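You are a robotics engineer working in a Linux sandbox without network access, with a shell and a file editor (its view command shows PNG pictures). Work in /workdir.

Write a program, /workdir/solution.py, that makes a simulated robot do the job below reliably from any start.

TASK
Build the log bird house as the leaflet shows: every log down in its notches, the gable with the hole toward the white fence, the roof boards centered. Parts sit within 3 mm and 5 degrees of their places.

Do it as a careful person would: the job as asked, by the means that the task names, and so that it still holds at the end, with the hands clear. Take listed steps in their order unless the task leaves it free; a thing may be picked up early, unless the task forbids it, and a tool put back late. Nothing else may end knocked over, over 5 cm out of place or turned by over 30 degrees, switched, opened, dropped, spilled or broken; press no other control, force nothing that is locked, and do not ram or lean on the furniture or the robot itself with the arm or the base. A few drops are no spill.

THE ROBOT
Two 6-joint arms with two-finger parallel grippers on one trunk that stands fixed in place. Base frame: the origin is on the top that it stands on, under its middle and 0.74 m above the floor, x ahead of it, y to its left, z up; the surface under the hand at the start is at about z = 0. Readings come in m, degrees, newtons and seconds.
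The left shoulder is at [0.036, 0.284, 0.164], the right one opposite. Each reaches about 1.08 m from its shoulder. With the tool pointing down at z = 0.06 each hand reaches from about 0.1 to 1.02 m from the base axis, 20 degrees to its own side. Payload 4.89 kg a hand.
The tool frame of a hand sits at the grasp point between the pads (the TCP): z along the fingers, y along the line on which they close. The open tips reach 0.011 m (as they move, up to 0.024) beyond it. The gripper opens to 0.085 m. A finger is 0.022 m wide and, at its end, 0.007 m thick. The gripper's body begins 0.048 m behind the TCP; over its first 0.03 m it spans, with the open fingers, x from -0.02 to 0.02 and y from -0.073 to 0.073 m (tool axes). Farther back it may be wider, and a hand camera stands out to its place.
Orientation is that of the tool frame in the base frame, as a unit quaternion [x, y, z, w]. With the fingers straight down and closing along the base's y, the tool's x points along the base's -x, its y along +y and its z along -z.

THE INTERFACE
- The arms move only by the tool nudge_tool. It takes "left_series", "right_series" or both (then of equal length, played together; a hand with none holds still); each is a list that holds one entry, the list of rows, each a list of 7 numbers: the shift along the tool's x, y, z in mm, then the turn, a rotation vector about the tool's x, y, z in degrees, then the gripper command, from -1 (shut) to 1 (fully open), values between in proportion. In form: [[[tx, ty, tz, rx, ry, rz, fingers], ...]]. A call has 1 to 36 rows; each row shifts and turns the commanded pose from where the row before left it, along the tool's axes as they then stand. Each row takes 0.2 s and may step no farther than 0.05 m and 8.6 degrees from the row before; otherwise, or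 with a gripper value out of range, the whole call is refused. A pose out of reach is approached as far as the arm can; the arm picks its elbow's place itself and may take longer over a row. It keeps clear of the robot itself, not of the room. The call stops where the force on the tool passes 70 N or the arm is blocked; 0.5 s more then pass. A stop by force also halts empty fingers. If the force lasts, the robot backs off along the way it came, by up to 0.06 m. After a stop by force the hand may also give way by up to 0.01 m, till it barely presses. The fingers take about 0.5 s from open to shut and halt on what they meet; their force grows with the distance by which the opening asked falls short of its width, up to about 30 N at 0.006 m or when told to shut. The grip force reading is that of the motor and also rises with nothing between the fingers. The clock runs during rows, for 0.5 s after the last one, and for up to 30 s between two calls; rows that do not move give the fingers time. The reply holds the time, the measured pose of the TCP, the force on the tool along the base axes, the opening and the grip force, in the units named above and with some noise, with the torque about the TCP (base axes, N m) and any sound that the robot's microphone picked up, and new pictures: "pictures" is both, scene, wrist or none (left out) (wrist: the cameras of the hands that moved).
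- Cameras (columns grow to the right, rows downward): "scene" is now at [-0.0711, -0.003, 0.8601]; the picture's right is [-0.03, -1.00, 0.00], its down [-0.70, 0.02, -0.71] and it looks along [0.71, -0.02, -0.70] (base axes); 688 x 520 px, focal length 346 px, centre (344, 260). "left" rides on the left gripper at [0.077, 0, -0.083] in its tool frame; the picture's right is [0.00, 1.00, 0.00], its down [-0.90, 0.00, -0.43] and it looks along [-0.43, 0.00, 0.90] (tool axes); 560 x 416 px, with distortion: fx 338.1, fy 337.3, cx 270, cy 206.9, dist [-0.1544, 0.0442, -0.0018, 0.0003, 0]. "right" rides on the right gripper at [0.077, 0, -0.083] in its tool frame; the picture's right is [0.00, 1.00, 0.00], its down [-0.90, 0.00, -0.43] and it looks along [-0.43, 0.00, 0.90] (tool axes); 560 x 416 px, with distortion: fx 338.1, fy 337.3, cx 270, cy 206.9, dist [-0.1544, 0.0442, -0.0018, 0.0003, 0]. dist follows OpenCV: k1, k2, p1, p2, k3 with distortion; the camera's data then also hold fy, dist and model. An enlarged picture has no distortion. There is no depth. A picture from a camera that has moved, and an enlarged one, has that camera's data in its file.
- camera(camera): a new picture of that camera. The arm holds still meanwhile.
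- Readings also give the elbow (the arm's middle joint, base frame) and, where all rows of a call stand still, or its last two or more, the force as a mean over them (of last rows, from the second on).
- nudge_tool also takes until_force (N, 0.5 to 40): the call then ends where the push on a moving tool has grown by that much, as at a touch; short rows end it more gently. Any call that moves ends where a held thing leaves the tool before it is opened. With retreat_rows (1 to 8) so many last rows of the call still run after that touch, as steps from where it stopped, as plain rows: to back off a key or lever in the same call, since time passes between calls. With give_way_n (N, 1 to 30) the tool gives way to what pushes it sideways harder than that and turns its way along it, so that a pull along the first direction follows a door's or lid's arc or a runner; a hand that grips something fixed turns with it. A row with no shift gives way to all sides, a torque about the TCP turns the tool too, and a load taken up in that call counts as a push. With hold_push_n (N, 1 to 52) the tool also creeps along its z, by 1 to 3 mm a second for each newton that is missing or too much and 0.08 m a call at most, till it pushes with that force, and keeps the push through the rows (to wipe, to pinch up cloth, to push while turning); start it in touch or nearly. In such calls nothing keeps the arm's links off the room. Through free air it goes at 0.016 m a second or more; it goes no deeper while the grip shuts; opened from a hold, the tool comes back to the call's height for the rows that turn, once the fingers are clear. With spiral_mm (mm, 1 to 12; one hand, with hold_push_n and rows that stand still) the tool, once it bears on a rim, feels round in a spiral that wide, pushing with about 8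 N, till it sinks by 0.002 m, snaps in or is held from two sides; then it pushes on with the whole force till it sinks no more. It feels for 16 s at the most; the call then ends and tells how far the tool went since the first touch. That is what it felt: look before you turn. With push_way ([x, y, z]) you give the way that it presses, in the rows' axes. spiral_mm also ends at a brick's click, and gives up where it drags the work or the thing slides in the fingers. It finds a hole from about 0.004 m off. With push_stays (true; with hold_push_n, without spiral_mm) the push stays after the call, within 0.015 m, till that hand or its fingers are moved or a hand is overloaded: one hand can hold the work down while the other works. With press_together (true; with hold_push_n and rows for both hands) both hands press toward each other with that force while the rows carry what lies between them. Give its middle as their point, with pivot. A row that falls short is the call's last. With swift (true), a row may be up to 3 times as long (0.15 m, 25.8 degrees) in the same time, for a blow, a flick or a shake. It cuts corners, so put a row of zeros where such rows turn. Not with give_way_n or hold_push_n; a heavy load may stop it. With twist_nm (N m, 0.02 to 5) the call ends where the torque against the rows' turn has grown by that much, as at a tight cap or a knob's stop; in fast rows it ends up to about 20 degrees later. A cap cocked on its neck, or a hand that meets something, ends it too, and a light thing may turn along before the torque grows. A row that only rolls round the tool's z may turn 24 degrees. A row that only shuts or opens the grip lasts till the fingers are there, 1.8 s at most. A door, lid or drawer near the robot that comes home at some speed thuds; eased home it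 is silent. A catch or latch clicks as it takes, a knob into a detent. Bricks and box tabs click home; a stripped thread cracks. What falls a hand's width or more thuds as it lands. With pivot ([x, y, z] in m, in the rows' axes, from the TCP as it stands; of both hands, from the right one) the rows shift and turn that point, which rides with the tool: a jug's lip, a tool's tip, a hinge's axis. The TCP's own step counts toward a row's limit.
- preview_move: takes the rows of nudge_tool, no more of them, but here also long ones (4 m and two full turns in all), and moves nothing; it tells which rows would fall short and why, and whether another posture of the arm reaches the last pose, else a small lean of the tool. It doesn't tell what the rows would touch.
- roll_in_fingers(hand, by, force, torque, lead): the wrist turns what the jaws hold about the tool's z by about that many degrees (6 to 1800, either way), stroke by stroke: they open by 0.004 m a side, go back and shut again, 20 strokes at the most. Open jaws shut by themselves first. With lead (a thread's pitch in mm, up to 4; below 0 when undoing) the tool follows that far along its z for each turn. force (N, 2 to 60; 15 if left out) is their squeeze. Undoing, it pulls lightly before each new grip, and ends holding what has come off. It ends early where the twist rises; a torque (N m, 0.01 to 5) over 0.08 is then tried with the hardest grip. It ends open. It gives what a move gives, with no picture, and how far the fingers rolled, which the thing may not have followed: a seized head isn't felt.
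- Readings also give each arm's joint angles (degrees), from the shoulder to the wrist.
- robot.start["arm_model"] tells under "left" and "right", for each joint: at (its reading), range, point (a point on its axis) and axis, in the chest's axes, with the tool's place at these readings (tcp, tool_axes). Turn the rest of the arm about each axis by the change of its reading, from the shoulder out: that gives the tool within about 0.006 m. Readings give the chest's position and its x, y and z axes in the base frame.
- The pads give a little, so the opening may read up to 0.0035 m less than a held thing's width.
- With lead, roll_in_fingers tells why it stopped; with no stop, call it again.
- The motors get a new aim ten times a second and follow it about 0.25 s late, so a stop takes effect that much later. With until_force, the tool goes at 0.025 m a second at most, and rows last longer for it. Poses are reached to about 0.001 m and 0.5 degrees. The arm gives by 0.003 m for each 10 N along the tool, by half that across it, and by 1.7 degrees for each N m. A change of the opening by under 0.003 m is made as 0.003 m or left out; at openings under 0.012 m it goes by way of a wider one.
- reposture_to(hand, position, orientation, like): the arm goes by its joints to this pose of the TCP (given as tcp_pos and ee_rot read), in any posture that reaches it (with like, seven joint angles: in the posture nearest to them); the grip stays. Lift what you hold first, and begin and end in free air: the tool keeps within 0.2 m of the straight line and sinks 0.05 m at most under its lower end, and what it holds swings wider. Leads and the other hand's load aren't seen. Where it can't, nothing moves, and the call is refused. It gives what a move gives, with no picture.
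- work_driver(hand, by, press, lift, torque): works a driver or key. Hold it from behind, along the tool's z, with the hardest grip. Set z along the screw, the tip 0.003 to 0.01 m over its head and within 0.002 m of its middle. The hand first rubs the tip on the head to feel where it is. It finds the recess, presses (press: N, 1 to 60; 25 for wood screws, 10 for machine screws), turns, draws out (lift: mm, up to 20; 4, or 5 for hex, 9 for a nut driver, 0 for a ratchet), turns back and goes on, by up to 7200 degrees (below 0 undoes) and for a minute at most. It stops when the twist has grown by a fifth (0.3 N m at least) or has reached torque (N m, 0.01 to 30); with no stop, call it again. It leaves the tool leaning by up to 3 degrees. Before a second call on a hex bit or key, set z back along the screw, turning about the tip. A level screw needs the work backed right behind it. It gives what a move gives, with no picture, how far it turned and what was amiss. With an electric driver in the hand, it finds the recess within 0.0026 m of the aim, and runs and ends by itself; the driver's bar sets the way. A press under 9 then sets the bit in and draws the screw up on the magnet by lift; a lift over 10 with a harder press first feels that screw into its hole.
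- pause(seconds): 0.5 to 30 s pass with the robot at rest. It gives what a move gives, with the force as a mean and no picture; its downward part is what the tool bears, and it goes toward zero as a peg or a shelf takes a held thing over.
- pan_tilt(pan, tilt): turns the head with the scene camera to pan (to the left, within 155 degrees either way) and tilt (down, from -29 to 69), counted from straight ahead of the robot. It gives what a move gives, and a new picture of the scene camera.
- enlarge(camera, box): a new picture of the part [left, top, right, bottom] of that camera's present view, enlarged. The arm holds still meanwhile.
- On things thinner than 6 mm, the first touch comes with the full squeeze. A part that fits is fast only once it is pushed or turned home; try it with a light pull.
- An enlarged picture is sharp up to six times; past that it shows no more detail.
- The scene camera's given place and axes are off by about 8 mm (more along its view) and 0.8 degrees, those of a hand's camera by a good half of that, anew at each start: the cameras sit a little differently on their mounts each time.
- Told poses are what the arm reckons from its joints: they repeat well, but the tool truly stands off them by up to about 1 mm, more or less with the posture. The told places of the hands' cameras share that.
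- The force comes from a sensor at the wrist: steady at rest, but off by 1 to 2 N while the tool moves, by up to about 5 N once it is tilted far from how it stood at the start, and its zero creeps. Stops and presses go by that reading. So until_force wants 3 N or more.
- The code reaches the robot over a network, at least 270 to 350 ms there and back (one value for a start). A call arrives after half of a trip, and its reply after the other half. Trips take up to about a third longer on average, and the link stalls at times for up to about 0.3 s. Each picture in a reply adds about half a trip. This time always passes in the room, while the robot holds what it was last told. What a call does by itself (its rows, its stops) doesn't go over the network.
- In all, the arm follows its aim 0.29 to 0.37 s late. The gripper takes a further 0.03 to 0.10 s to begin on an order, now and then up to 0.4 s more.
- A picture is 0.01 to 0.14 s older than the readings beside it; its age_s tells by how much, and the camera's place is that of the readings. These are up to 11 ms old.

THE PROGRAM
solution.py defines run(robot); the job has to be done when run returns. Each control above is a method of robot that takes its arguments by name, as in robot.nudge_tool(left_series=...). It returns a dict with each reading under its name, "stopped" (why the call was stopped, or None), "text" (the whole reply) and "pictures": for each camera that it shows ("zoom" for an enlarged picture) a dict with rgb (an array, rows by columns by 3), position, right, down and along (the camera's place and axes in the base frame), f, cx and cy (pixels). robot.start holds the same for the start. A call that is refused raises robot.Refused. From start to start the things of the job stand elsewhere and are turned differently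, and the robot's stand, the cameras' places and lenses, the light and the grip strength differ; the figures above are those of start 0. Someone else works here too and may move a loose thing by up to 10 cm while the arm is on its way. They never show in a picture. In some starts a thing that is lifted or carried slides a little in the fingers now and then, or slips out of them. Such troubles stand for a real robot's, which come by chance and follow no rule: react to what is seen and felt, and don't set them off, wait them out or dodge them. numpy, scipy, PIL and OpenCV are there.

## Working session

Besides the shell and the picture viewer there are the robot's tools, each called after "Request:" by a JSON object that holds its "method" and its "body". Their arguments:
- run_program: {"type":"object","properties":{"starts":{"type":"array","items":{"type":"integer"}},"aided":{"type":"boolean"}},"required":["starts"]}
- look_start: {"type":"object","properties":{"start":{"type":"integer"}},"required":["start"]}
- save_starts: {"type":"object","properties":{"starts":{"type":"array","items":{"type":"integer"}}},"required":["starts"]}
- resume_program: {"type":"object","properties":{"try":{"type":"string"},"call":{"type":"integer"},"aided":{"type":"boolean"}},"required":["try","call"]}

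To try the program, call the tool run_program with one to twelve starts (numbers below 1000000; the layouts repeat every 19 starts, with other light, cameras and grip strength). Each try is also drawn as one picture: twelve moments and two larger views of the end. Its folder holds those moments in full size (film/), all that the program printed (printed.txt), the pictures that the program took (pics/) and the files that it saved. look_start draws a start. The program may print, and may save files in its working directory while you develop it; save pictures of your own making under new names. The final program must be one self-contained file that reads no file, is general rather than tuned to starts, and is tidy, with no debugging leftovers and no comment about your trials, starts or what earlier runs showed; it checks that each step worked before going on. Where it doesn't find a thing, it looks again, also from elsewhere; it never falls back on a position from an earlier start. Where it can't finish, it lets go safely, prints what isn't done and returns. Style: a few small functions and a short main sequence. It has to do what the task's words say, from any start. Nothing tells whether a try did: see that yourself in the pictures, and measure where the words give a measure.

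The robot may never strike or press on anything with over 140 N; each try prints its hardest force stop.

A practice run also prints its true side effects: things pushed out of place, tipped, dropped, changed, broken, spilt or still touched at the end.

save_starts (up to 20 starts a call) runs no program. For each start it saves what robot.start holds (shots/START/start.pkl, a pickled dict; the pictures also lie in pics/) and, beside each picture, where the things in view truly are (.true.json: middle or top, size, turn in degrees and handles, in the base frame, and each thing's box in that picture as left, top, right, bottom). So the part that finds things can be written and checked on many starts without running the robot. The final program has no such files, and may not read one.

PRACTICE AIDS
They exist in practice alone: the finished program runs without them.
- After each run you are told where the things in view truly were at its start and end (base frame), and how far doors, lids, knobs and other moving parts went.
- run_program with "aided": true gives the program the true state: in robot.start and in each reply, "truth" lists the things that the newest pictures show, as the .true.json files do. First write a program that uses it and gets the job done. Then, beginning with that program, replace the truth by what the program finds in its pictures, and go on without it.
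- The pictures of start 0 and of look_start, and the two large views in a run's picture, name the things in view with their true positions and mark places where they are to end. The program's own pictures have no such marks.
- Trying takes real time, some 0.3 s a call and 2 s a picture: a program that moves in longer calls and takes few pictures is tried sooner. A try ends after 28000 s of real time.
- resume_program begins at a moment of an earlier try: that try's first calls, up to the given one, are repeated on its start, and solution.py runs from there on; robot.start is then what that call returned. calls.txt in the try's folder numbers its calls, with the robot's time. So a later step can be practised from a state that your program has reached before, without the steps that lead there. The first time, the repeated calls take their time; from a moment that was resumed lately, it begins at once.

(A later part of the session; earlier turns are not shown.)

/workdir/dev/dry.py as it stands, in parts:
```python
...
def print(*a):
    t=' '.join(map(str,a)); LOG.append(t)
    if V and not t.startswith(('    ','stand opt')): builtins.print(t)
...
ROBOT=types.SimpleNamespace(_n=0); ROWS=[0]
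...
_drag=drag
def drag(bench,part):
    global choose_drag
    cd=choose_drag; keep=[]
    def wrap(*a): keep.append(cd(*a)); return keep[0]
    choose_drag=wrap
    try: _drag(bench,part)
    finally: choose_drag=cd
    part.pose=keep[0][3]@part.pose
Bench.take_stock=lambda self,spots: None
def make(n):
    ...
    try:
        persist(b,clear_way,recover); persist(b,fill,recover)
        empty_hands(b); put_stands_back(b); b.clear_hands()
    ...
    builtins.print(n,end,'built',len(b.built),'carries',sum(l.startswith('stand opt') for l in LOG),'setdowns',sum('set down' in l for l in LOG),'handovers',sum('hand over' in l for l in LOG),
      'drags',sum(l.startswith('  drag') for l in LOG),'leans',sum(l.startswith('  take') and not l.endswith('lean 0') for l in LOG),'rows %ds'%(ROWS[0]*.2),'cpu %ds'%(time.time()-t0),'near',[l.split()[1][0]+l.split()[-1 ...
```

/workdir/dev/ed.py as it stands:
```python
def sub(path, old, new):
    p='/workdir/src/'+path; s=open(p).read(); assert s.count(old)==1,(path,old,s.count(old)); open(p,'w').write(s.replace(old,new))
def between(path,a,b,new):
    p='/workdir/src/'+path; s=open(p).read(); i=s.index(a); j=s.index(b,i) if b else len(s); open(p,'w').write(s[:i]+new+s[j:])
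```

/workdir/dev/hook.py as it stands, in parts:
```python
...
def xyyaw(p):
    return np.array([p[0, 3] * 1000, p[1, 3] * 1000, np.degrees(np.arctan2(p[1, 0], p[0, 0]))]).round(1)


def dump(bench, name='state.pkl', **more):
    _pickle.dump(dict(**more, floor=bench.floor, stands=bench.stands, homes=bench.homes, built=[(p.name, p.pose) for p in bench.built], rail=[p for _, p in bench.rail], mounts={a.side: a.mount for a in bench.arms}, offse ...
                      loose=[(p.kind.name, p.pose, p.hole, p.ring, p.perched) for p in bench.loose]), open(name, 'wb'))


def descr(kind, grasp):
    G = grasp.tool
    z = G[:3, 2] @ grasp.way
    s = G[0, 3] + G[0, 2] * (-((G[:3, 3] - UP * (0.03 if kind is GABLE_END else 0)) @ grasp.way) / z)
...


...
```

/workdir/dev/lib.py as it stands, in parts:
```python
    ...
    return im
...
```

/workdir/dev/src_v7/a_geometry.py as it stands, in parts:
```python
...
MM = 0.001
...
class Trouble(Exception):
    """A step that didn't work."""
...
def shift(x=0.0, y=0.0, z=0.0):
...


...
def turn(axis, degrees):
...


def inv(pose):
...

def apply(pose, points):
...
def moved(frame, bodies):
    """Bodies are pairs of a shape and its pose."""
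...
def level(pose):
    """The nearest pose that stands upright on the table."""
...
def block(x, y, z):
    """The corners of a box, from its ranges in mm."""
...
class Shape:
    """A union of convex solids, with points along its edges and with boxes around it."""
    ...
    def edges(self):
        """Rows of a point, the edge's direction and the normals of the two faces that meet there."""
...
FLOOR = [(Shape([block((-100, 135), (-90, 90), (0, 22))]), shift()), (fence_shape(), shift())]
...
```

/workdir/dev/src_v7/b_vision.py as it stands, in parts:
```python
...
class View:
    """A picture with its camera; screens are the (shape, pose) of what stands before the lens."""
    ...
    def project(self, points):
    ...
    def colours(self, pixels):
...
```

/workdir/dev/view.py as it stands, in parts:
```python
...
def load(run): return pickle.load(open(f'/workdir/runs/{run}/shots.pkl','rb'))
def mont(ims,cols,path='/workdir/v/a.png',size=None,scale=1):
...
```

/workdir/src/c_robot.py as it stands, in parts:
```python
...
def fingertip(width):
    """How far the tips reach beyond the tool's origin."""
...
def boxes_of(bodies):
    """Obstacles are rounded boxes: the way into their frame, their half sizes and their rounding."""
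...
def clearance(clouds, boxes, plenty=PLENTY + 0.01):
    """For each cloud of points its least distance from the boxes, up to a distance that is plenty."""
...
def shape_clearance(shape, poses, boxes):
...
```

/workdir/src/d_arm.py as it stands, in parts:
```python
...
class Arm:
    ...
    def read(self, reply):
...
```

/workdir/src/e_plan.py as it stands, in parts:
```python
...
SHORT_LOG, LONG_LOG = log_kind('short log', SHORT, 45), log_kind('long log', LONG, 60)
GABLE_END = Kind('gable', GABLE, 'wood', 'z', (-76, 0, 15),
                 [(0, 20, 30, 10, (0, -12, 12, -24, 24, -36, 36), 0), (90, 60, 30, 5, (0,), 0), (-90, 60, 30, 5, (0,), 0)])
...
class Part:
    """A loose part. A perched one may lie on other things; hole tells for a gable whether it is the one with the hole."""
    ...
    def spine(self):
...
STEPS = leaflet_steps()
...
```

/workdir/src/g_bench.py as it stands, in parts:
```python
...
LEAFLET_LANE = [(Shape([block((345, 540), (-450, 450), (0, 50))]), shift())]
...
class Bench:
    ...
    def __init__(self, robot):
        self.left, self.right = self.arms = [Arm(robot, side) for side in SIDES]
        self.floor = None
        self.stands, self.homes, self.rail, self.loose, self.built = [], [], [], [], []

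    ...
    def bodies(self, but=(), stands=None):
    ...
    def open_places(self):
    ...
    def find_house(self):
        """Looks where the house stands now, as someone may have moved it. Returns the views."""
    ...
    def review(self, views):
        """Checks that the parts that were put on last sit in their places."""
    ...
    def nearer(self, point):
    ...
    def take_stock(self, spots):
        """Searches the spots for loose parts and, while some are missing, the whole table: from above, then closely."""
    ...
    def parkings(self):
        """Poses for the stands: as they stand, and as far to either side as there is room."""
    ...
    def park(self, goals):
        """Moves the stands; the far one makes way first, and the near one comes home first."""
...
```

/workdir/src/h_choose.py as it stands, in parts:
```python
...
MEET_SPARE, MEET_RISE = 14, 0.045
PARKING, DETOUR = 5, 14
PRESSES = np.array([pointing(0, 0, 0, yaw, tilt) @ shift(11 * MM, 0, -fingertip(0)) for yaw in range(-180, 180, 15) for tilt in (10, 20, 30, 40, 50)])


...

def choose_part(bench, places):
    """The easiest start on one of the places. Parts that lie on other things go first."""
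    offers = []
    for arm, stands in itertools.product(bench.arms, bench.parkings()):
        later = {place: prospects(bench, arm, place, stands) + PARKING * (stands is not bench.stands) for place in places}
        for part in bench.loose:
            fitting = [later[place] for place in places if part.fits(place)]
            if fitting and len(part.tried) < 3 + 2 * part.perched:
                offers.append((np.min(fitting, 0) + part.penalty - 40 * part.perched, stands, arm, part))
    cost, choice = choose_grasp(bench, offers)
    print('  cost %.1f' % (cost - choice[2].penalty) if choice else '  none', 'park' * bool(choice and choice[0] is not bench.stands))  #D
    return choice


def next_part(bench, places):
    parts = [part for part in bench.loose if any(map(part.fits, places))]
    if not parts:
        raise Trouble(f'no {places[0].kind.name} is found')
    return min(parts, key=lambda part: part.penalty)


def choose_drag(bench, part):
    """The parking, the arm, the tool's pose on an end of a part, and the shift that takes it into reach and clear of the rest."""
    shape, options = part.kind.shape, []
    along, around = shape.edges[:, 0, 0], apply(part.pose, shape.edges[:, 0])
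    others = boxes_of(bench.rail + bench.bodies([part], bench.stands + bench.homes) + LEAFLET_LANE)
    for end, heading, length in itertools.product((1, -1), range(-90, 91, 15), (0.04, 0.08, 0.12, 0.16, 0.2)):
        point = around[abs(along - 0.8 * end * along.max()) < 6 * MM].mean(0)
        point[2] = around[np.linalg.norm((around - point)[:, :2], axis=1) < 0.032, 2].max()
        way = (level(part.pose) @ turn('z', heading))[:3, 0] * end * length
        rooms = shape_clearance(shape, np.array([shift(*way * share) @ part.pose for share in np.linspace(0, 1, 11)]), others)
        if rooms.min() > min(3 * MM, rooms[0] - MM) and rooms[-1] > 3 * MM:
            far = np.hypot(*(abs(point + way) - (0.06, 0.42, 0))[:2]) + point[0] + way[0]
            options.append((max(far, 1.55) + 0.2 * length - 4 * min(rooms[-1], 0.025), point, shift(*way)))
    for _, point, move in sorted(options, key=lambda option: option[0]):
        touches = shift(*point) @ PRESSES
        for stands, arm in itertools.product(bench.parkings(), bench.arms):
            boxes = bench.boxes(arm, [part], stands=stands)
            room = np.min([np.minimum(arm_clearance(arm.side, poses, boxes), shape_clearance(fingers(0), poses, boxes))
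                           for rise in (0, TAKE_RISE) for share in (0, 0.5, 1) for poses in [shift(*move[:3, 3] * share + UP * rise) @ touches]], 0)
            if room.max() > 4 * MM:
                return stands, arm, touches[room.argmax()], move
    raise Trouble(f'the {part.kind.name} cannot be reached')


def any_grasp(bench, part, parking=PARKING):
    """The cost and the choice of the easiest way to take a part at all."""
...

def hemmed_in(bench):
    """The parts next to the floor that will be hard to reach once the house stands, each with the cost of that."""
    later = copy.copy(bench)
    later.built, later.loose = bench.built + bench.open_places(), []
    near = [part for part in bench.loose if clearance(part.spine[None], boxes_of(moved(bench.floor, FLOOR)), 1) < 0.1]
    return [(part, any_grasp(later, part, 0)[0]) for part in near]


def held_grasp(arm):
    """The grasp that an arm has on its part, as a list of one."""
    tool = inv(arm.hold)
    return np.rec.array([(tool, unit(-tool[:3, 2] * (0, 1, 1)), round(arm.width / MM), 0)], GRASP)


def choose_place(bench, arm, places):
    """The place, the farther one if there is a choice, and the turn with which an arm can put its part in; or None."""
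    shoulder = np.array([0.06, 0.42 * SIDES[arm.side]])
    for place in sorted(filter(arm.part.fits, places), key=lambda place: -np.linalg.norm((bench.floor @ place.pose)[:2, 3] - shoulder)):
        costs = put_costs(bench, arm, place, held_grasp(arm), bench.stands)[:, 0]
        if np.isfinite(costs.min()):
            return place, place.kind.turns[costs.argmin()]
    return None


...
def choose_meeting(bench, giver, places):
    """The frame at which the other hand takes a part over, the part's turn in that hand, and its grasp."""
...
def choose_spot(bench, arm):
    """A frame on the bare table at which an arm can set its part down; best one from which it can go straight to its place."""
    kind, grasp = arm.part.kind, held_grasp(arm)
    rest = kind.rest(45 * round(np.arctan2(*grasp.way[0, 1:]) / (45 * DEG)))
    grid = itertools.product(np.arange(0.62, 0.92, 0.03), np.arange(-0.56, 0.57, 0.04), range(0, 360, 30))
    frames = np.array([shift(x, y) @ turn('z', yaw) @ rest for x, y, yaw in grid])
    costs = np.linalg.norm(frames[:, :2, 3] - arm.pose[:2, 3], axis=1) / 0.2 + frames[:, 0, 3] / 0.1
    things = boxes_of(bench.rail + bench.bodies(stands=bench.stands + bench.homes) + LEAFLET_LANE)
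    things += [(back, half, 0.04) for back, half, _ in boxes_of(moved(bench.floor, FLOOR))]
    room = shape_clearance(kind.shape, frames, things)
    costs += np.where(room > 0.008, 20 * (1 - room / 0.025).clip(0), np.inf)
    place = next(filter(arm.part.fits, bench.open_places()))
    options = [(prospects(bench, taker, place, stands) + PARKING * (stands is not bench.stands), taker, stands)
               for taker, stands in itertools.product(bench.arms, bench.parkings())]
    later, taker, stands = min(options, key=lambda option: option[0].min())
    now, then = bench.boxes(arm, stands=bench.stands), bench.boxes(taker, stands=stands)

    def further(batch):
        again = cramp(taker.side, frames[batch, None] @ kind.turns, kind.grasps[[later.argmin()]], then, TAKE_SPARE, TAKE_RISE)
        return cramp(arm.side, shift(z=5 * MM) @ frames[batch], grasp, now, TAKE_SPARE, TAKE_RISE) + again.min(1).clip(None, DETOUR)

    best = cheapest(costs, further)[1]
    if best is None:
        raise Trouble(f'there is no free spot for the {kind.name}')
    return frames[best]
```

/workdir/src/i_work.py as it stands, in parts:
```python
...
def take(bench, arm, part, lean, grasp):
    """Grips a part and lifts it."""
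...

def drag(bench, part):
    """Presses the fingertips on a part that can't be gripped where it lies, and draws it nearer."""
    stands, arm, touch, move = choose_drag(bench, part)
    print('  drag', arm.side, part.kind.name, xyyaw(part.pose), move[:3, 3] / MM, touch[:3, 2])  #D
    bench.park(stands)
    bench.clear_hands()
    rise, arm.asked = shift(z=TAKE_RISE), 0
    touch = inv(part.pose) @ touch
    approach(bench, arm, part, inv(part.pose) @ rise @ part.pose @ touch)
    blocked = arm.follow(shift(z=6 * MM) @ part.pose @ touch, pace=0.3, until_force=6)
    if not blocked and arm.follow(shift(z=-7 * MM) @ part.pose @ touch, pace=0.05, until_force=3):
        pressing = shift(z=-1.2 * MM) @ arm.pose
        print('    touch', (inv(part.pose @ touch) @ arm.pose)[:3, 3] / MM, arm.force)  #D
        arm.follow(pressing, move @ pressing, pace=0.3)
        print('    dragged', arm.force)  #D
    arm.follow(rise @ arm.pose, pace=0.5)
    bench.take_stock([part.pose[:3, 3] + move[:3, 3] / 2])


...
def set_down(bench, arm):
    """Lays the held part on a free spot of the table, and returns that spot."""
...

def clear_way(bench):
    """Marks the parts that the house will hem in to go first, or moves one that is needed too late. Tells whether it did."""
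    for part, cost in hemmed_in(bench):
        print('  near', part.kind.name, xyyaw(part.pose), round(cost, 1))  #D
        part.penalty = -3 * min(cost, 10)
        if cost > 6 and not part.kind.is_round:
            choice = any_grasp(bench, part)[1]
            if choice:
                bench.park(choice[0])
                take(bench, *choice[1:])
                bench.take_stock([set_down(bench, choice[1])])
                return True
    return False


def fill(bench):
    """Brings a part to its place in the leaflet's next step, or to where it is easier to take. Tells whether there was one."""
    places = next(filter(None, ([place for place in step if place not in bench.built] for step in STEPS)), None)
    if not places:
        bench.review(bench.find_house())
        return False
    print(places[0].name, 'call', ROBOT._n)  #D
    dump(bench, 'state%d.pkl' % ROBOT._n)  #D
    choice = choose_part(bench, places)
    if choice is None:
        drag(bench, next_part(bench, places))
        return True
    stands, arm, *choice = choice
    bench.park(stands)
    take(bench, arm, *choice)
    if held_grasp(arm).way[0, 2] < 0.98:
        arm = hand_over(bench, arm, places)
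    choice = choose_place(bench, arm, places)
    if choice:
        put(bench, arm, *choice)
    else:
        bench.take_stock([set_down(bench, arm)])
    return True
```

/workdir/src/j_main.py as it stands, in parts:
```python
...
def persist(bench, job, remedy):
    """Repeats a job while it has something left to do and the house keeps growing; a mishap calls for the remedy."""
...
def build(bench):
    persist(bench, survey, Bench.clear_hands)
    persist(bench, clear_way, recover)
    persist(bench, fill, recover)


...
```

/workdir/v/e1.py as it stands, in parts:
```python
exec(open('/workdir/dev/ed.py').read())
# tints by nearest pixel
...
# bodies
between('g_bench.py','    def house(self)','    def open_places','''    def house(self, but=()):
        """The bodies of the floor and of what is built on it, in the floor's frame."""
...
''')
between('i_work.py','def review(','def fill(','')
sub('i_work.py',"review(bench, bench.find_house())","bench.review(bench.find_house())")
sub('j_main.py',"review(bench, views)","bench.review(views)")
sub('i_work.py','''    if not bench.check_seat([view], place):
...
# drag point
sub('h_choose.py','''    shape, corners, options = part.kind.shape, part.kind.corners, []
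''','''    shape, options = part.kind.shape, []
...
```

```bash
cd /workdir && python3 dev/dry.py -v 14 2>&1 | cut -c1-160 | head -90; python3 - <<'E'
import json
for t in json.load(open('/workdir/shots/14/pics/000_scene.true.json'))['things']: print(t['name'],[round(c*1000) for c in t['centre']],t['yaw'])
E
```

```text
  near short log [662. -10.  88.] 3.2
  near short log [ 722. -154.  -31.] 0.0
  near short log [612. -72. -96.] 0.0
  near long log [ 897. -111.   -1.] 9.5
  near long log [ 997.   53. -103.] inf
  near long log [ 910.  170. -179.] 6.2
short log in layer 1 call 0
  cost 2.2 
  take right short log [662. -10.  88.] +10/+25 lean 0
  put right short log in layer 1 [-60.   0.  33.]
short log in layer 1 call 0
  cost 5.0 
  take right short log [612. -72. -96.] +10/+45 lean 0
  put right short log in layer 1 [60.  0. 33.]
long log in layer 1 call 0
  cost 5.0 park
  take right long log [ 897. -111.   -1.] +0/+0 lean 0
  put right long log in layer 1 [  0. -45.  44.]
long log in layer 1 call 0
  cost 5.0 park
  take left long log [ 910.  170. -179.] +0/+0 lean 0
  put left long log in layer 1 [ 0. 45. 44.]
short log in layer 2 call 0
  cost 0.0 
  take right short log [ 722. -154.  -31.] +0/+0 lean 0
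  put right short log in layer 2 [-60.   0.  55.]
short log in layer 2 call 0
  cost 0.1 
  take left short log [ 642. -259.  175.] +0/+8 lean 0
  put left short log in layer 2 [60.  0. 55.]
long log in layer 2 call 0
  cost 2.1 
  take right long log [ 847. -391. -167.] +20/+16 lean 0
  put right long log in layer 2 [ 0. 45. 66.]
long log in layer 2 call 0
  cost 5.0 park
  take right long log [ 921. -244.  171.] +0/+0 lean 0
  put right long log in layer 2 [  0. -45.  66.]
short log in layer 3 call 0
  cost 0.0 
  take right short log [ 668. -320. -171.] +0/+0 lean 0
  put right short log in layer 3 [-60.   0.  77.]
short log in layer 3 call 0
  cost 1.0 
  take right short log [ 622. -449.  -79.] +0/+25 lean 0
  put right short log in layer 3 [60.  0. 77.]
long log in layer 3 call 0
  cost 0.4 
  take right long log [ 933. -179. -178.] -20/+0 lean 0
  put right long log in layer 3 [ 0. 45. 88.]
long log in layer 3 call 0
  cost 5.0 
  take right long log [ 992. -436.   97.] +0/+0 lean 8
  put right long log in layer 3 [  0. -45.  88.]
gable with the hole call 0
  cost 0.0 
  take left gable [ 657.  221. -148.] +0/+0 lean 0
  put left plain gable [-60.   0.  88.]
gable with the hole call 0
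  cost 5.4 park
  take left gable [773. 348.  89.] +0/+16 lean 0
  put left gable with the hole [60.  0. 88.]
ridge log call 0
  none 
  drag left long log [ 997.   53. -103.] [ 9.   38.97 -0.  ] [ 0.32 -0.56 -0.77]
ridge log call 0
  none 
  drag left long log [1006.   92. -103.] [18.78 35.32 -0.  ] [ 0.38 -0.66 -0.64]
ridge log call 0
  none 
  drag left long log [1024.8  127.3 -103. ] [-1.4  39.98 -0.  ] [ 0.38 -0.66 -0.64]
ridge log call 0
  none 
  drag left long log [1023.4  167.3 -103. ] [  1.4  -39.98   0.  ] [ 0.43 -0.25 -0.87]
ridge log call 0
  none 
  drag left long log [1024.8  127.3 -103. ] [-1.4  39.98 -0.  ] [ 0.38 -0.66 -0.64]
ridge log call 0
  none 
  drag left long log [1023.4  167.3 -103. ] [  1.4  -39.98   0.  ] [ 0.43 -0.25 -0.87]
ridge log call 0
  none 
  drag left long log [1024.8  127.3 -103. ] [-1.4  39.98 -0.  ] [ 0.38 -0.66 -0.64]
ridge log call 0
  none 
  drag left long log [1023.4  167.3 -103. ] [  1.4  -39.98   0.  ] [ 0.43 -0.25 -0.87]
ridge log call 0
  none 
  drag left long log [1024.8  127.3 -103. ] [-1.4  39.98 -0.  ] [ 0.38 -0.66 -0.64]
ridge log call 0
bird house floor [833, 30, 22] 90.0
short log [662, -10, 11] 88.0
short log [722, -154, 11] -31.0
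short log [612, -72, 11] -96.0
short log [642, -259, 11] 175.0
short log [668, -320, 11] -171.0
short log [622, -449, 11] -79.0
long log [897, -111, 11] -1.0
long log [933, -179, 11] -178.0
long log [921, -244, 11] 171.0
long log [997, 53, 11] -103.0
long log [847, -391, 11] -167.0
long log [992, -436, 11] 97.0
long log [910, 170, 11] -179.0
entrance gable [773, 348, 30] 89.0
plain gable [657, 221, 30] -148.0
```

```bash
cd /workdir && grep -A3 "take .*long log \[ *99" runs/018_start33/out.txt | cut -c1-120 | head -12; cat > /tmp/t14.py <<'E'
__name__='x'; exec(open('/workdir/dev/dry.py').read())
b=make(14); part=[p for p in b.loose if abs(p.pose[0,3]-.997)<.002][0]
new=fingers
@functools.lru_cache(None)
def old(millimetres):
    half, tip = millimetres / 2, fingertip(millimetres * MM) / MM
    pads = [block((-11, 11), (s * half, s * (half + 8)), (tip - 38, tip)) for s in (-1, 1)]
    knuckles = [block((-17, 17), (s * half, s * (half + 33)), (-48, tip - 34)) for s in (-1, 1)]
    return Shape(pads + knuckles, one_box=False)
for nb in (0,2,6,10,14):
  b.built=[p for s in STEPS for p in s][:nb]
  for name,f in (('old',old),('new',new)):
    fingers=f; c,ch=any_grasp(b,part)
    builtins.print(nb,name,round(c,1),ch and (ch[1].side,descr(part.kind,ch[4]),round(np.degrees(np.arcsin(ch[3][2,1])))))
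E
python3 /tmp/t14.py
```

```text
  take right long log [998.4  53.7  76.2] +80/+45 lean 0
    match 0.88 [-0.86  1.39  0.56  0.   -0.04  0.76]
  [call 205 t=600.6] stopped in row 7 (right hand): the force on the tool changed by as much as was asked; the commanded
    width 29.5 stopped in row 7 (right hand): the force on the tool changed by as much as was asked; the commanded pose 
--
  take right long log [997.   54.4  76.9] +80/+45 lean 0
    match 0.87 [ 0.03 -0.44  0.09 -0.    0.01  0.09]
  [call 219 t=641.5] stopped in row 7 (right hand): the force on the tool changed by as much as was asked; the commanded
    width 30.1 stopped in row 7 (right hand): the force on the tool changed by as much as was asked; the commanded pose 
--
  take right long log [997.   54.3  76.9] +80/+45 lean 0
    match 0.87 [-0.88 -0.26  0.28 -0.   -0.02  0.08]
0 old 22.9 ('right', '+80/+45', 0)
0 new inf None
2 old 22.9 ('right', '+80/+45', 0)
2 new inf None
6 old 22.9 ('right', '+80/+45', 0)
6 new inf None
10 old 22.9 ('right', '+80/+45', 0)
10 new inf None
14 old 22.9 ('right', '+80/+45', 0)
14 new inf None
```

```bash
cd /workdir && grep -n -A2 "\(take\|drag\) .*long log \[ *\(9[6-9]\|10\)" runs/018_start33/out.txt | grep -v "call" | cut -c1-130 | tail -32; ls shots/14/pics
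```

```text
97:  take right long log [998.4  53.7  76.2] +80/+45 lean 0
98-    match 0.88 [-0.86  1.39  0.56  0.   -0.04  0.76]
--
105:  take right long log [997.   54.4  76.9] +80/+45 lean 0
106-    match 0.87 [ 0.03 -0.44  0.09 -0.    0.01  0.09]
--
113:  take right long log [997.   54.3  76.9] +80/+45 lean 0
114-    match 0.87 [-0.88 -0.26  0.28 -0.   -0.02  0.08]
--
121:  take right long log [997.2  54.6  77. ] +80/+45 lean 0
122-    match 0.90 [-1.56 -0.02  0.59  0.   -0.04  0.06]
--
129:  take right long log [997.4  54.5  77. ] +80/+45 lean 0
130-    match 0.89 [ 0.05  0.17  0.   -0.    0.01  0.06]
131-    width 20.1 None
--
340:  take right long log [ 993.1 -435.5  -83.4] +0/+0 lean -8
341-    match 0.78 [ 0.28 -0.96  0.5   0.02  0.02 -0.1 ]
342-    width 20.1 None
000_left.json
000_left.png
000_left.true.json
000_right.json
000_right.png
000_right.true.json
000_scene.json
000_scene.png
000_scene.true.json
```

View /workdir/shots/14/pics/000_scene.png

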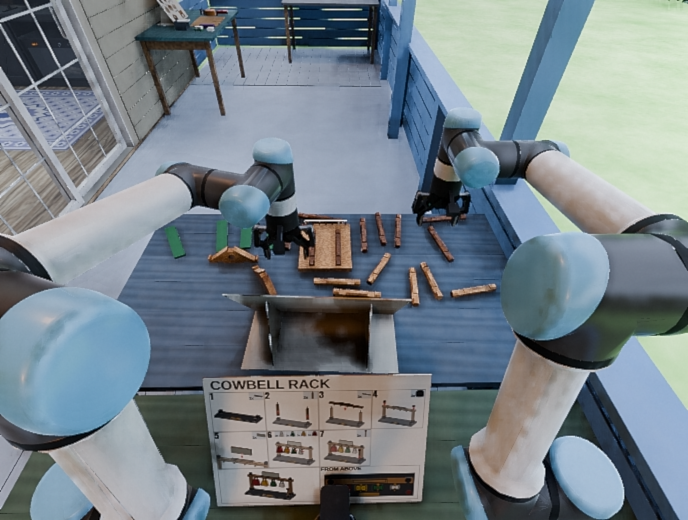

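```bash
cd /workdir && cat > /tmp/e2.py <<'E'
exec(open('/workdir/dev/ed.py').read())
sub('h_choose.py', '''def choose_part(bench, places):
    """The easiest start on one of the places. Parts that lie on other things go first."""
''', '''def choose_part(bench, places, hemmed):
    """The easiest start on one of the places. Parts that lie on other things or will be hemmed in go first."""
''')
sub('h_choose.py', """                offers.append((np.min(fitting, 0) + part.penalty - 40 * part.perched, stands, arm, part))
""", """                haste = 40 if part.perched else 3 * min(hemmed.get(part, 0), 10)
                offers.append((np.min(fitting, 0) + part.penalty - haste, stands, arm, part))
""")
sub('h_choose.py', "(cost - choice[2].penalty) if choice", "(cost - choice[2].penalty + 3 * min(hemmed.get(choice[2], 0), 10)) if choice")
between('h_choose.py', 'def choose_drag(', '    for _, point, move in sorted', '''def choose_drag(bench, part, gain=-np.inf):
    """The parking, the arm, the tool's pose on an end of a part, and a shift that gains reach and room for it; or None."""
    def badness(point, room):
        return max(np.hypot(*(abs(point) - (0.06, 0.42, 0))[:2]) + point[0], 1.55) - 4 * min(room, 0.025)

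    shape, options, x = part.kind.shape, [], part.pose[0, 3]
    along, around = shape.edges[:, 0, 0], apply(part.pose, shape.edges[:, 0])
    others = boxes_of(bench.rail + bench.bodies([part], bench.stands + bench.homes) + LEAFLET_LANE)
    for end, heading, length in itertools.product((1, -1), range(-90, 91, 15), (0.04, 0.08, 0.12, 0.16, 0.2)):
        point = around[abs(along - 0.8 * end * along.max()) < 6 * MM].mean(0)
        point[2] = around[np.linalg.norm((around - point)[:, :2], axis=1) < 0.032, 2].max()
        way = (level(part.pose) @ turn('z', heading))[:3, 0] * end * length
        rooms = shape_clearance(shape, np.array([shift(*way * share) @ part.pose for share in np.linspace(0, 1, 11)]), others)
        free = rooms.min() > min(3 * MM, rooms[0] - MM) and rooms[-1] > 3 * MM and x + way[0] < max(x, FARTHEST)
        if free and badness(point, rooms[0]) - badness(point + way, rooms[-1]) > gain:
            options.append((badness(point + way, rooms[-1]) + 0.2 * length, point, shift(*way)))
''')
sub('h_choose.py', """    raise Trouble(f'the {part.kind.name} cannot be reached')
""", """    return None
""")
sub('h_choose.py', "PARKING, DETOUR = 5, 14\n", "PARKING, DETOUR = 5, 14\nFARTHEST = 1.005\n")
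between('h_choose.py', 'def hemmed_in(', 'def held_grasp', '''def hemmed_in(bench):
    """For the parts next to the floor, how hard they will be to take once the house stands."""
    later = copy.copy(bench)
    later.built, later.loose = bench.built + bench.open_places(), []
    near = [part for part in bench.loose if clearance(part.spine[None], boxes_of(moved(bench.floor, FLOOR)), 1) < 0.1]
    return {part: any_grasp(later, part, 0)[0] for part in near if not part.perched}


''')
sub('i_work.py', '''def drag(bench, part):
    """Presses the fingertips on a part that can't be gripped where it lies, and draws it nearer."""
    stands, arm, touch, move = choose_drag(bench, part)
''', '''def drag(bench, part, stands, arm, touch, move):
    """Presses the fingertips on a part that can't be gripped where it lies, and draws it nearer."""
''')
between('i_work.py', 'def clear_way(', '    stands, arm, *choice = choice', '''def clear_way(bench, hemmed, places):
    """Moves a part that the house would hem in before its turn comes. Tells whether it did."""
    for part in (part for part, cost in hemmed.items() if cost > 6 and bench.clearings < 8):
        print('  near', part.kind.name, xyyaw(part.pose), round(hemmed[part], 1))  #D
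        choice = any_grasp(bench, part)[1]
        pull = None if choice else choose_drag(bench, part, 0.015)
        if pull:
            bench.clearings += 1
            drag(bench, part, *pull)
            return True
        if choice and not part.kind.is_round and part.kind is not places[0].kind:
            bench.clearings += 1
            bench.park(choice[0])
            take(bench, *choice[1:])
            bench.take_stock([set_down(bench, choice[1])])
            return True
    return False


def draw_out(bench, places):
    """Drags a part for one of the places, as none can be gripped."""
    parts = sorted((part for part in bench.loose if any(map(part.fits, places))), key=lambda part: part.penalty)
    for part in parts:
        pull = choose_drag(bench, part)
        if pull:
            return drag(bench, part, *pull)
    raise Trouble(f'no {places[0].kind.name} ' + ('can be reached' if parts else 'is found'))


def fill(bench):
    """Brings a part to its place in the leaflet's next step, or to where it is easier to take. Tells whether there was one."""
    places = next(filter(None, ([place for place in step if place not in bench.built] for step in STEPS)), None)
    if not places:
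        bench.review(bench.find_house())
        return False
    print(places[0].name, 'call', ROBOT._n)  #D
    dump(bench, 'state%d.pkl' % ROBOT._n)  #D
    hemmed = hemmed_in(bench)
    if clear_way(bench, hemmed, places):
        return True
    choice = choose_part(bench, places, hemmed)
    if choice is None:
        draw_out(bench, places)
        return True
''')
between('h_choose.py', 'def next_part(', 'def choose_drag', '')
sub('g_bench.py', "        self.floor = None\n        self.stands,", "        self.floor, self.clearings = None, 0\n        self.stands,")
sub('j_main.py', "    persist(bench, clear_way, recover)\n", "")
s=open('/workdir/dev/dry.py').read()
a=s.index('def drag(bench,part):'); b=s.index('Bench.take_stock=')
s=s[:a]+'''def drag(bench,part,*pull):
    _drag(bench,part,*pull); part.pose=pull[3]@part.pose; part.penalty=0; part.tried=[]
'''+s[b:]
s=s.replace("persist(b,clear_way,recover); ","").replace("[l.split()[1][0]+l.split()[-1] for l in LOG if l.startswith('  near') and float(l.split()[-1])>2]","sorted({l.split()[1][0]+l.split()[-1] for l in LOG if l.startswith('  near')})")
open('/workdir/dev/dry.py','w').write(s)
E
python3 /tmp/e2.py && python3 dev/names.py 2>&1 | grep -v "ROBOT\|unused local"; time bash dev/dryall.sh
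```

```text
0 ok built 19 carries 10 setdowns 0 handovers 0 drags 0 leans 0 rows 697s cpu 19s near ['l16.9'] costs [2 4 4 6 0 0 0 0 0 1 0 0 0 5 5 2 7 0 6] set()
1 ok built 19 carries 4 setdowns 0 handovers 0 drags 0 leans 0 rows 555s cpu 17s near ['l11.5', 'l20.2'] costs [ 3  7  0  2  0  2  0  1  0  2  0  1  0  3  1  2 12  4  8] set()
2 ok built 19 carries 8 setdowns 0 handovers 0 drags 0 leans 0 rows 644s cpu 17s near ['l13.8', 'l23.8'] costs [ 3  5  0  6  0  2  0  3  0  2  0  3  0  2  1  2 10  0  6] set()
3 ok built 19 carries 6 setdowns 1 handovers 0 drags 1 leans 0 rows 638s cpu 14s near ['r7.5', 'rinf'] costs [0 0 0 2 0 0 1 5 0 1 0 1 0 2 0 0 4 2 8] set()
4 ok built 19 carries 8 setdowns 1 handovers 0 drags 0 leans 1 rows 648s cpu 15s near ['l12.6', 'rinf'] costs [0 2 5 0 0 0 0 0 0 7 0 0 0 1 0 0 5 0 3] set()
5 ok built 19 carries 8 setdowns 0 handovers 0 drags 0 leans 0 rows 667s cpu 14s near ['l6.4'] costs [2 5 0 8 0 1 0 0 0 1 0 0 0 3 0 4 8 0 6] set()
6 ok built 19 carries 6 setdowns 0 handovers 0 drags 0 leans 0 rows 590s cpu 25s near ['l10.8'] costs [ 1  4  5  0  0  0  0  0  0  0  0  0  0  1  5  0 10  0  4] set()
7 ok built 19 carries 8 setdowns 0 handovers 0 drags 0 leans 0 rows 642s cpu 18s near [] costs [0 3 5 2 0 5 0 0 0 0 0 0 0 2 0 2 5 5 1] set()
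8 ok built 19 carries 8 setdowns 0 handovers 0 drags 0 leans 1 rows 678s cpu 15s near ['l11.8'] costs [ 0  5 12  3  0  1  0  5  0  2  0  1  0  2  0  6  1  0  2] set()
9 ok built 19 carries 8 setdowns 0 handovers 0 drags 0 leans 0 rows 639s cpu 15s near ['l7.7'] costs [ 5  6  0  2  0  1  0  0  0  2  0  0  1  0  0  1 13  5  7] set()
10 ok built 19 carries 6 setdowns 0 handovers 0 drags 0 leans 0 rows 595s cpu 16s near [] costs [1 5 0 0 0 0 0 0 0 0 0 0 0 0 2 1 6 0 2] set()
11 ok built 19 carries 6 setdowns 1 handovers 0 drags 1 leans 1 rows 644s cpu 16s near ['rinf'] costs [ 0  0  0  0  0  0  0  0  0  1  0  5  0  1  8 14 12  0 14  0] set()
12 ok built 19 carries 8 setdowns 0 handovers 0 drags 0 leans 0 rows 649s cpu 20s near ['l6.7'] costs [ 0  4 14  0  0  0  5  0  0  0  0  0  0  2  0  1  6  1  1] set()
13 ok built 19 carries 6 setdowns 0 handovers 0 drags 0 leans 0 rows 596s cpu 18s near ['l6.1'] costs [1 4 1 5 0 0 0 0 0 0 0 0 1 4 0 2 1 4 7] set()
14 ok built 19 carries 14 setdowns 0 handovers 0 drags 1 leans 1 rows 807s cpu 23s near ['l12.0', 'l6.2', 'l9.5', 'linf'] costs [ 0  0  0  5  0  0 18  0  0  1  0  0  0  5 10  5  6  0  6] set()
15 ok built 19 carries 12 setdowns 0 handovers 0 drags 0 leans 0 rows 736s cpu 16s near ['l10.9', 'l8.4'] costs [5 2 0 8 0 1 0 1 0 1 0 2 0 8 6 4 7 5 3] set()
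16 ok built 19 carries 8 setdowns 0 handovers 0 drags 0 leans 0 rows 640s cpu 16s near [] costs [0 5 5 0 0 0 0 0 0 0 0 0 0 5 0 0 1 0 2] set()
17 ok built 19 carries 12 setdowns 0 handovers 0 drags 0 leans 0 rows 715s cpu 19s near ['l6.9', 'l7.7'] costs [3 5 5 6 0 1 0 0 0 1 0 0 0 5 5 0 7 5 1] set()
18 ok built 19 carries 16 setdowns 3 handovers 0 drags 0 leans 0 rows 880s cpu 22s near ['l11.9', 'l12.8'] costs [ 5  2  0  5  0 14  3  6  4  0 14  8  6  4  0  8  7  2 15  0  5  4] set()
real	3m15.253s
user	5m43.852s
sys	0m0.406s
```

```bash
cd /workdir && for n in 14 11 3; do python3 dev/dry.py -v $n 2>&1 | cut -c1-130 | grep -v "^[a-z].* call 0\|  put" | grep -A2 "drag\|cost 1[0-9]\|set down" | head -24; echo; done
```

```text
  drag right long log [ 997.   53. -103.] [  1.4  -39.98   0.  ] [ 0.35  0.35 -0.87]
  near long log [ 897. -111.   -1.] 9.5
  near long log [ 998.4   13.  -103. ] 12.0
--
  cost 18.4 park
  take right long log [ 998.4   13.  -103. ] +80/+45 lean 0
  cost 0.1 
--
  cost 10.1 park
  take right long log [ 992. -436.   97.] +0/+8 lean 8
  cost 5.1 park
--
14 ok built 19 carries 14 setdowns 0 handovers 0 drags 1 leans 1 rows 807s cpu 25s near ['l12.0', 'l6.2', 'l9.5', 'linf'] costs [ 

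  drag right roof board [1002.   -89.5  -81. ] [-12.51  79.02  -0.  ] [ 0.45  0.45 -0.77]
  cost 0.0 
  take right short log [645. -56.  81.] +0/+0 lean 0
--
  cost 13.8 park
  take left roof board [989.5 -10.5 -81. ] +60/+55 lean 0
  cost 11.7 
  take left roof board [812. 377.  -6.] +60/+45 lean 0
  cost 0.3 
--
  cost 14.0 
  take left roof board [887. 269.   1.] -10/+0 lean 0
  set down [620. 240. -90.]
  cost 0.3 
  take right roof board [620. 240. -90.] -10/+0 lean 0
11 ok built 19 carries 6 setdowns 1 handovers 0 drags 1 leans 1 rows 644s cpu 20s near ['rinf'] costs [ 0  0  0  0  0  0  0  0  0 

  drag left roof board [1007.   21.  -80.] [-13.89  78.78  -0.  ] [ 0.48  0.13 -0.87]
  near roof board [993.1  99.8 -80. ] 7.5
  take left roof board [993.1  99.8 -80. ] +45/+55 lean 0
  set down [620. 560. -30.]
  cost 0.0 
  take left short log [ 636. -120.   62.] +0/+0 lean 0
--
3 ok built 19 carries 6 setdowns 1 handovers 0 drags 1 leans 0 rows 638s cpu 16s near ['r7.5', 'rinf'] costs [0 0 0 2 0 0 1 5 0 1 
```

```bash
cd /workdir && cat > /tmp/tb.py <<'E'
exec(open('/workdir/dev/svy.py').read())
ims=[]
for n in range(19):
    st=pickle.load(open(f'/workdir/shots/{n}/start.pkl','rb')); v=View(st['pictures']['scene'])
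    xs=np.arange(1.2,0.4,-0.005); ys=np.arange(0.85,-0.85,-0.005)
    P=np.stack(np.meshgrid(xs,ys,[0],indexing='ij'),-1)[:,:,0]
    im=v.colours(v.project(P)).clip(0,255).astype(np.uint8)
    for y in (0.6,-0.6): im[::3,int((0.85-y)/0.005)]=(255,0,0)
    im[int(0.17/0.005),::3]=(255,0,0)
    ims.append(im)
mont(ims,4,scale=1.0)
E
python3 /tmp/tb.py
```

```text
(no output)
```

View /workdir/v/a.png

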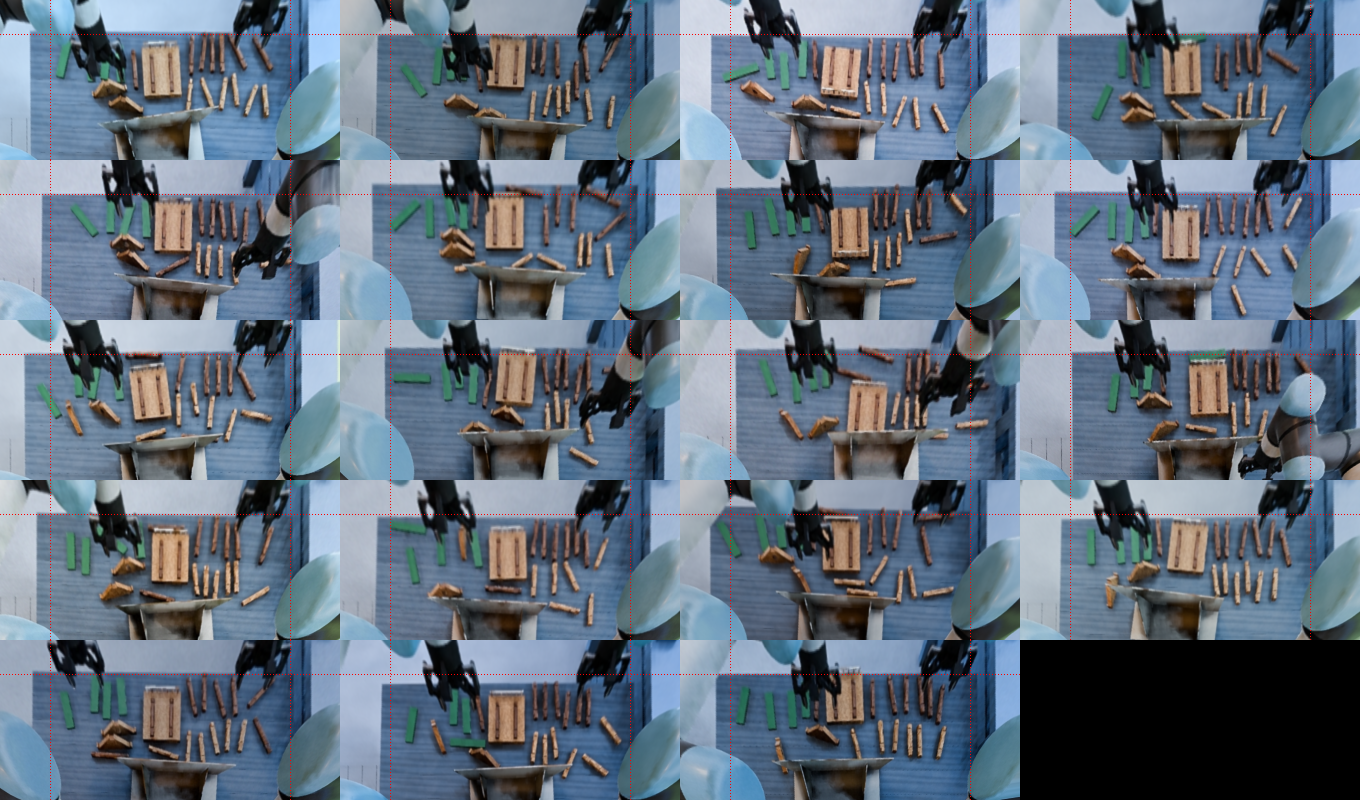

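```bash
cd /workdir && cat > /tmp/e3.py <<'E'
exec(open('/workdir/dev/ed.py').read())
sub('h_choose.py', "x + way[0] < max(x, FARTHEST)", "way[0] < max(5 * MM, 0.92 - part.pose[0, 3])")
sub('h_choose.py', "shape, options, x = part.kind.shape, [], part.pose[0, 3]", "shape, options = part.kind.shape, []")
sub('h_choose.py', "FARTHEST = 1.005\n", "")
sub('h_choose.py', "np.arange(-0.56, 0.57, 0.04)", "np.arange(-0.56, 0.45, 0.04)")
E
python3 /tmp/e3.py; cat > /tmp/tm.py <<'E'
__name__='x'; exec(open('/workdir/dev/dry.py').read())
b=make(2); b.built=[p for s in STEPS for p in s][:12]; b.loose=[]
for stands in b.parkings()[:1]:
 for giver in b.arms:
  for kind,hole in ((GABLE_END,True),(LONG_LOG,None),(SHORT_LOG,None)):
    places=STEPS[6] if kind is GABLE_END else STEPS[7] if kind is LONG_LOG else STEPS[4]
    b.built=[p for s in STEPS for p in s][:12 if kind is GABLE_END else 14 if kind is LONG_LOG else 8]
    out=[]
    gs=[(g,shift()) for g in kind.grasps if g.way[2]<0.5] if kind is GABLE_END else [(kind.grasps[i],turn('x',r)) for i in (0,3,4,18,40) for r in (90,45)]
    for g,roll in gs:
        giver.part=Part(kind,shift(),1); giver.part.hole=hole; giver.hold=inv(g.tool)@roll; giver.width=g.width*MM; giver.asked=0
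        try: frame,flip,gr=choose_meeting(b,giver,places); out.append(descr(kind,g)+'>'+descr(kind,gr))
        except Trouble: out.append(descr(kind,g)+'>NONE')
    giver.part=None
    builtins.print(giver.side,kind.name,' '.join(out))
E
python3 /tmp/tm.py
```

```text
left gable +0/+0/r90>+24/+35 +0/-8/r90>+36/+35 +0/+8/r90>+24/+25 +0/-16/r90>+36/+35 +0/+16/r90>+12/+35 +0/-25/r90>+24/+25 +0/+25/r90>+12/+35 +0/-35/r90>+24/+25 +0/+35/r90>+12/+35 +0/-45/r90>+24/+25 +0/+45/r90>+12/+35 +0/-55/r90>+24/+25 +0/+55/r90>+24/+35 +0/+0/r-90>+24/+35 +0/-8/r-90>+24/+25 +0/+8/r-90>+36/+35 +0/-16/r-90>+24/+25 +0/+16/r-90>+36/+35 +0/-25/r-90>+24/+25 +0/+25/r-90>+24/+25 +0/-35/r-90>+24/+25 +0/+35/r-90>+24/+25 +0/-45/r-90>+24/+25 +0/+45/r-90>+24/+25 +0/-55/r-90>+24/+25 +0/+55/r-90>+24/+25
left long log +0/+0>+30/+35 +0/+0>+30/+45 +0/-16>+30/+25 +0/-16>+30/+35 +0/+16>+30/+25 +0/+16>+30/+45 -10/-25>+20/+25 -10/-25>+30/+25 -20/-8>+20/+25 -20/-8>+10/+35
left short log +0/+0>+65/+45 +0/+0>+65/+45 +0/-16>+20/+35 +0/-16>+20/+45 +0/+16>+20/+35 +0/+16>+65/+45 -10/-25>+10/+45 -10/-25>+10/+45 -20/-8>+10/+35 -20/-8>+10/+35
right gable +0/+0/r90>+24/+35 +0/-8/r90>+24/+25 +0/+8/r90>-36/-8 +0/-16/r90>+24/+25 +0/+16/r90>-36/-8 +0/-25/r90>-36/+0 +0/+25/r90>-36/+0 +0/-35/r90>+12/+25 +0/+35/r90>+12/+25 +0/-45/r90>-24/+0 +0/+45/r90>-24/+0 +0/-55/r90>+12/+16 +0/+55/r90>+12/+16 +0/+0/r-90>+24/+35 +0/-8/r-90>-36/-8 +0/+8/r-90>+24/+25 +0/-16/r-90>-36/-8 +0/+16/r-90>+24/+25 +0/-25/r-90>+24/+25 +0/+25/r-90>+24/+25 +0/-35/r-90>+12/+25 +0/+35/r-90>+12/+35 +0/-45/r-90>+12/+25 +0/+45/r-90>+12/+35 +0/-55/r-90>+12/+25 +0/+55/r-90>+24/+35
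right long log +0/+0>+30/+35 +0/+0>+80/+35 +0/-16>+30/+16 +0/-16>+30/+35 +0/+16>+30/+25 +0/+16>+80/+35 -10/-25>+20/+16 -10/-25>+30/+25 -20/-8>+20/+16 -20/-8>-30/-16
right short log +0/+0>+30/+35 +0/+0>+30/+45 +0/-16>+30/+8 +0/-16>+30/+35 +0/+16>-30/-8 +0/+16>+30/+45 -10/-25>+20/+8 -10/-25>-30/+16 -20/-8>+10/+16 -20/-8>+10/+35
```

```bash
cd /workdir && for f in runs/01[789]*/out.txt runs/020*/out.txt; do awk -v f=$f '/^  take/{t=$0} /hand over/{h=$0; n=1; printf "%s | %s | %s |", substr(f,6,11), t, h; next} n>0&&n<5{printf " %s;", substr($0,1,48); n++} n==5{print ""; n=0}' $f; done | grep "gable" | sed 's/  */ /g' | cut -c1-330
```

```text
017_start11 | take right gable [598.9 -78.2 -8.1] +0/+0/r-90 lean 0 | hand over right [ 0.61 -0.02 0.09] +24/+25 | locate 47 47 [ 0.03 -0.23 0.04 0.01 -0.0; held 0.84 w 58.1 [ 0.01 -0.2 0.01 0.01 -0; width 20.0 None; locate -39 -37 [-7.75 1.42 -7.64 0.01 10;
017_start11 | take right gable [605.8 -40.2 80.2] +0/+8/r-90 lean 0 | hand over right [ 0.61 -0.02 0.09] +24/+25 | locate 45 45 [-0.1 0.04 -0. 0.01 0.0; held 0.83 w 60.8 [-0.1 0. 0.01 0.01 0; width 20.0 None; locate 65 67 [-0.2 0.13 0.8 -0.04 -0.1;
019_start24 | take left gable [681. 74.3 69.3] +0/+35/r-90 lean 0 | hand over left [0.62 0.02 0.09] +12/+16 | held 0.81 w 60.8 [ 0.11 -0.55 -0.05 -0. 0; width 20.4 None; held 0.88 w 20.0 [ 0.59 -0.1 -1.81 0.02 -0; put right plain gable [-60. 0. 88.];
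019_start26 | take left gable [645.9 159.6 85.1] +0/+0/r90 lean 0 | hand over left [0.69 0.02 0.17] +24/+25 | held 0.81 w 58.0 [0.04 0.34 0.02 0. 0.01 0; width 20.2 None; held 0.45 w 20.2 [-6.94 0.07 -1.01 -0. 0; put right plain gable [-60. 0. 88.];
019_start29 | take right gable [ 751. -324.7 57.7] +0/+0/r90 lean 0 | hand over right [ 0.62 -0.02 0.17] +24/+25 | held 0.87 w 60.8 [ 0.02 0.19 -0.03 -0.01 -0; width 20.0 None; held 0.93 w 20.0 [ 0.62 0.62 0.54 -0.06 -0; put left gable with the hole [60. 0. 88.];
020_start38 | take left gable [744.1 27.2 95.4] +0/+0/r-90 lean 0 | hand over left [0.62 0.02 0.09] +24/+25 | held 0.81 w 57.9 [ 0.04 -0.11 -0.04 0.02 0; width 20.0 None; [call 500 t=1448.9] stopped in row 3 (left han; Looking again: the left arm did not get through ;
020_start40 | take right gable [597.8 107.1 -64.3] +0/+45/r-90 lean 0 | hand over right [ 0.61 -0.02 0.08] +12/+35 | held 0.76 w 60.7 [-0.13 -0.44 0.08 0.01 -0; width 19.9 None; held 0.94 w 19.9 [-0.96 0.65 2.11 -0.01 -0; put left gable with the hole [60. 0. 88.];
020_start40 | take left gable [767.7 148.4 -5.6] +0/+0/r90 lean 0 | hand over left [0.69 0.03 0.17] +24/+25 | held 0.79 w 55.2 [ 0.15 1.15 1.96 0.01 -0; width 19.9 None; [call 844 t=2458.8] stopped in row 4 (right ha; Looking again: the left arm did not get through ;
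020_start40 | take right gable [ 608.1 -132.5 75.6] +0/+0/r90 lean 0 | hand over right [ 0.62 -0.02 0.09] +24/+25 | held 0.83 w 58.8 [ 0.01 0.07 -0.03 -0. 0; width 19.9 None; held 0.95 w 19.9 [ 3.05 0.67 -2.19 0.02 -5; put left gable with the hole [60. 0. 88.];
020_start42 | take right gable [692.9 124.2 68.7] +0/+0/r-90 lean 0 | hand over right [ 0.61 -0.02 0.09] +24/+25 | held 0.85 w 59.9 [ 0.04 -0.11 -0.03 0.01 -0; width 20.0 None; held 0.86 w 20.0 [-0.84 -0.11 1.51 -0.05 0; put left plain gable [-60. 0. 88.];
020_start43 | take left gable [743.5 26. 90.6] +0/+0/r-90 lean 0 | hand over left [0.62 0.03 0.09] +24/+25 | held 0.86 w 59.3 [-0.02 0.01 0.08 0.02 -0; width 19.9 None; held 0.86 w 19.9 [ 0.71 0.25 0.38 0. -0; put right plain gable [-60. 0. 88.];
020_start43 | take left gable [721.1 234.7 79.9] +0/+0/r90 lean 0 | hand over left [0.61 0.02 0.17] +24/+25 | held 0.78 w 59.3 [-0.02 0.11 0.04 -0.01 0; width 19.9 None; held 0.81 w 19.9 [ 0.21 0.47 0.22 -0.07 0; set down [620. 0. -90.];
020_start44 | take left gable [709.9 120. 24.8] +0/+55/r90 lean 0 | hand over left [0.69 0.02 0.27] +24/+35 | held 0.73 w 60.8 [-0.16 0.44 -0.06 0. 0; width 20.0 None; held 0.79 w 20.0 [ 2.92 0.49 -0.33 -0.06 -0; set down [ 620. -160. -60.];
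020_start48 | take left gable [556.1 159.4 79.6] +0/+16/r-90 lean 0 | hand over left [0.63 0.03 0.17] -36/-8 | held 0.82 w 60.9 [ 0.08 -0.11 -0.14 0. 0; width 20.4 None; held 0.94 w 20.1 [-0.39 -0.02 -0.14 0. -0; put right plain gable [-60. 0. 88.];
020_start65 | take right gable [587.8 106. -63. ] +0/+16/r-90 lean 0 | hand over right [ 0.61 -0.02 0.09] +24/+25 | held 0.77 w 60.9 [ 0.08 -0.03 -0.12 0. 0; width 19.9 None; held 0.94 w 19.9 [-0.21 0.02 2.47 -0.01 0; put left plain gable [-60. 0. 88.];
```

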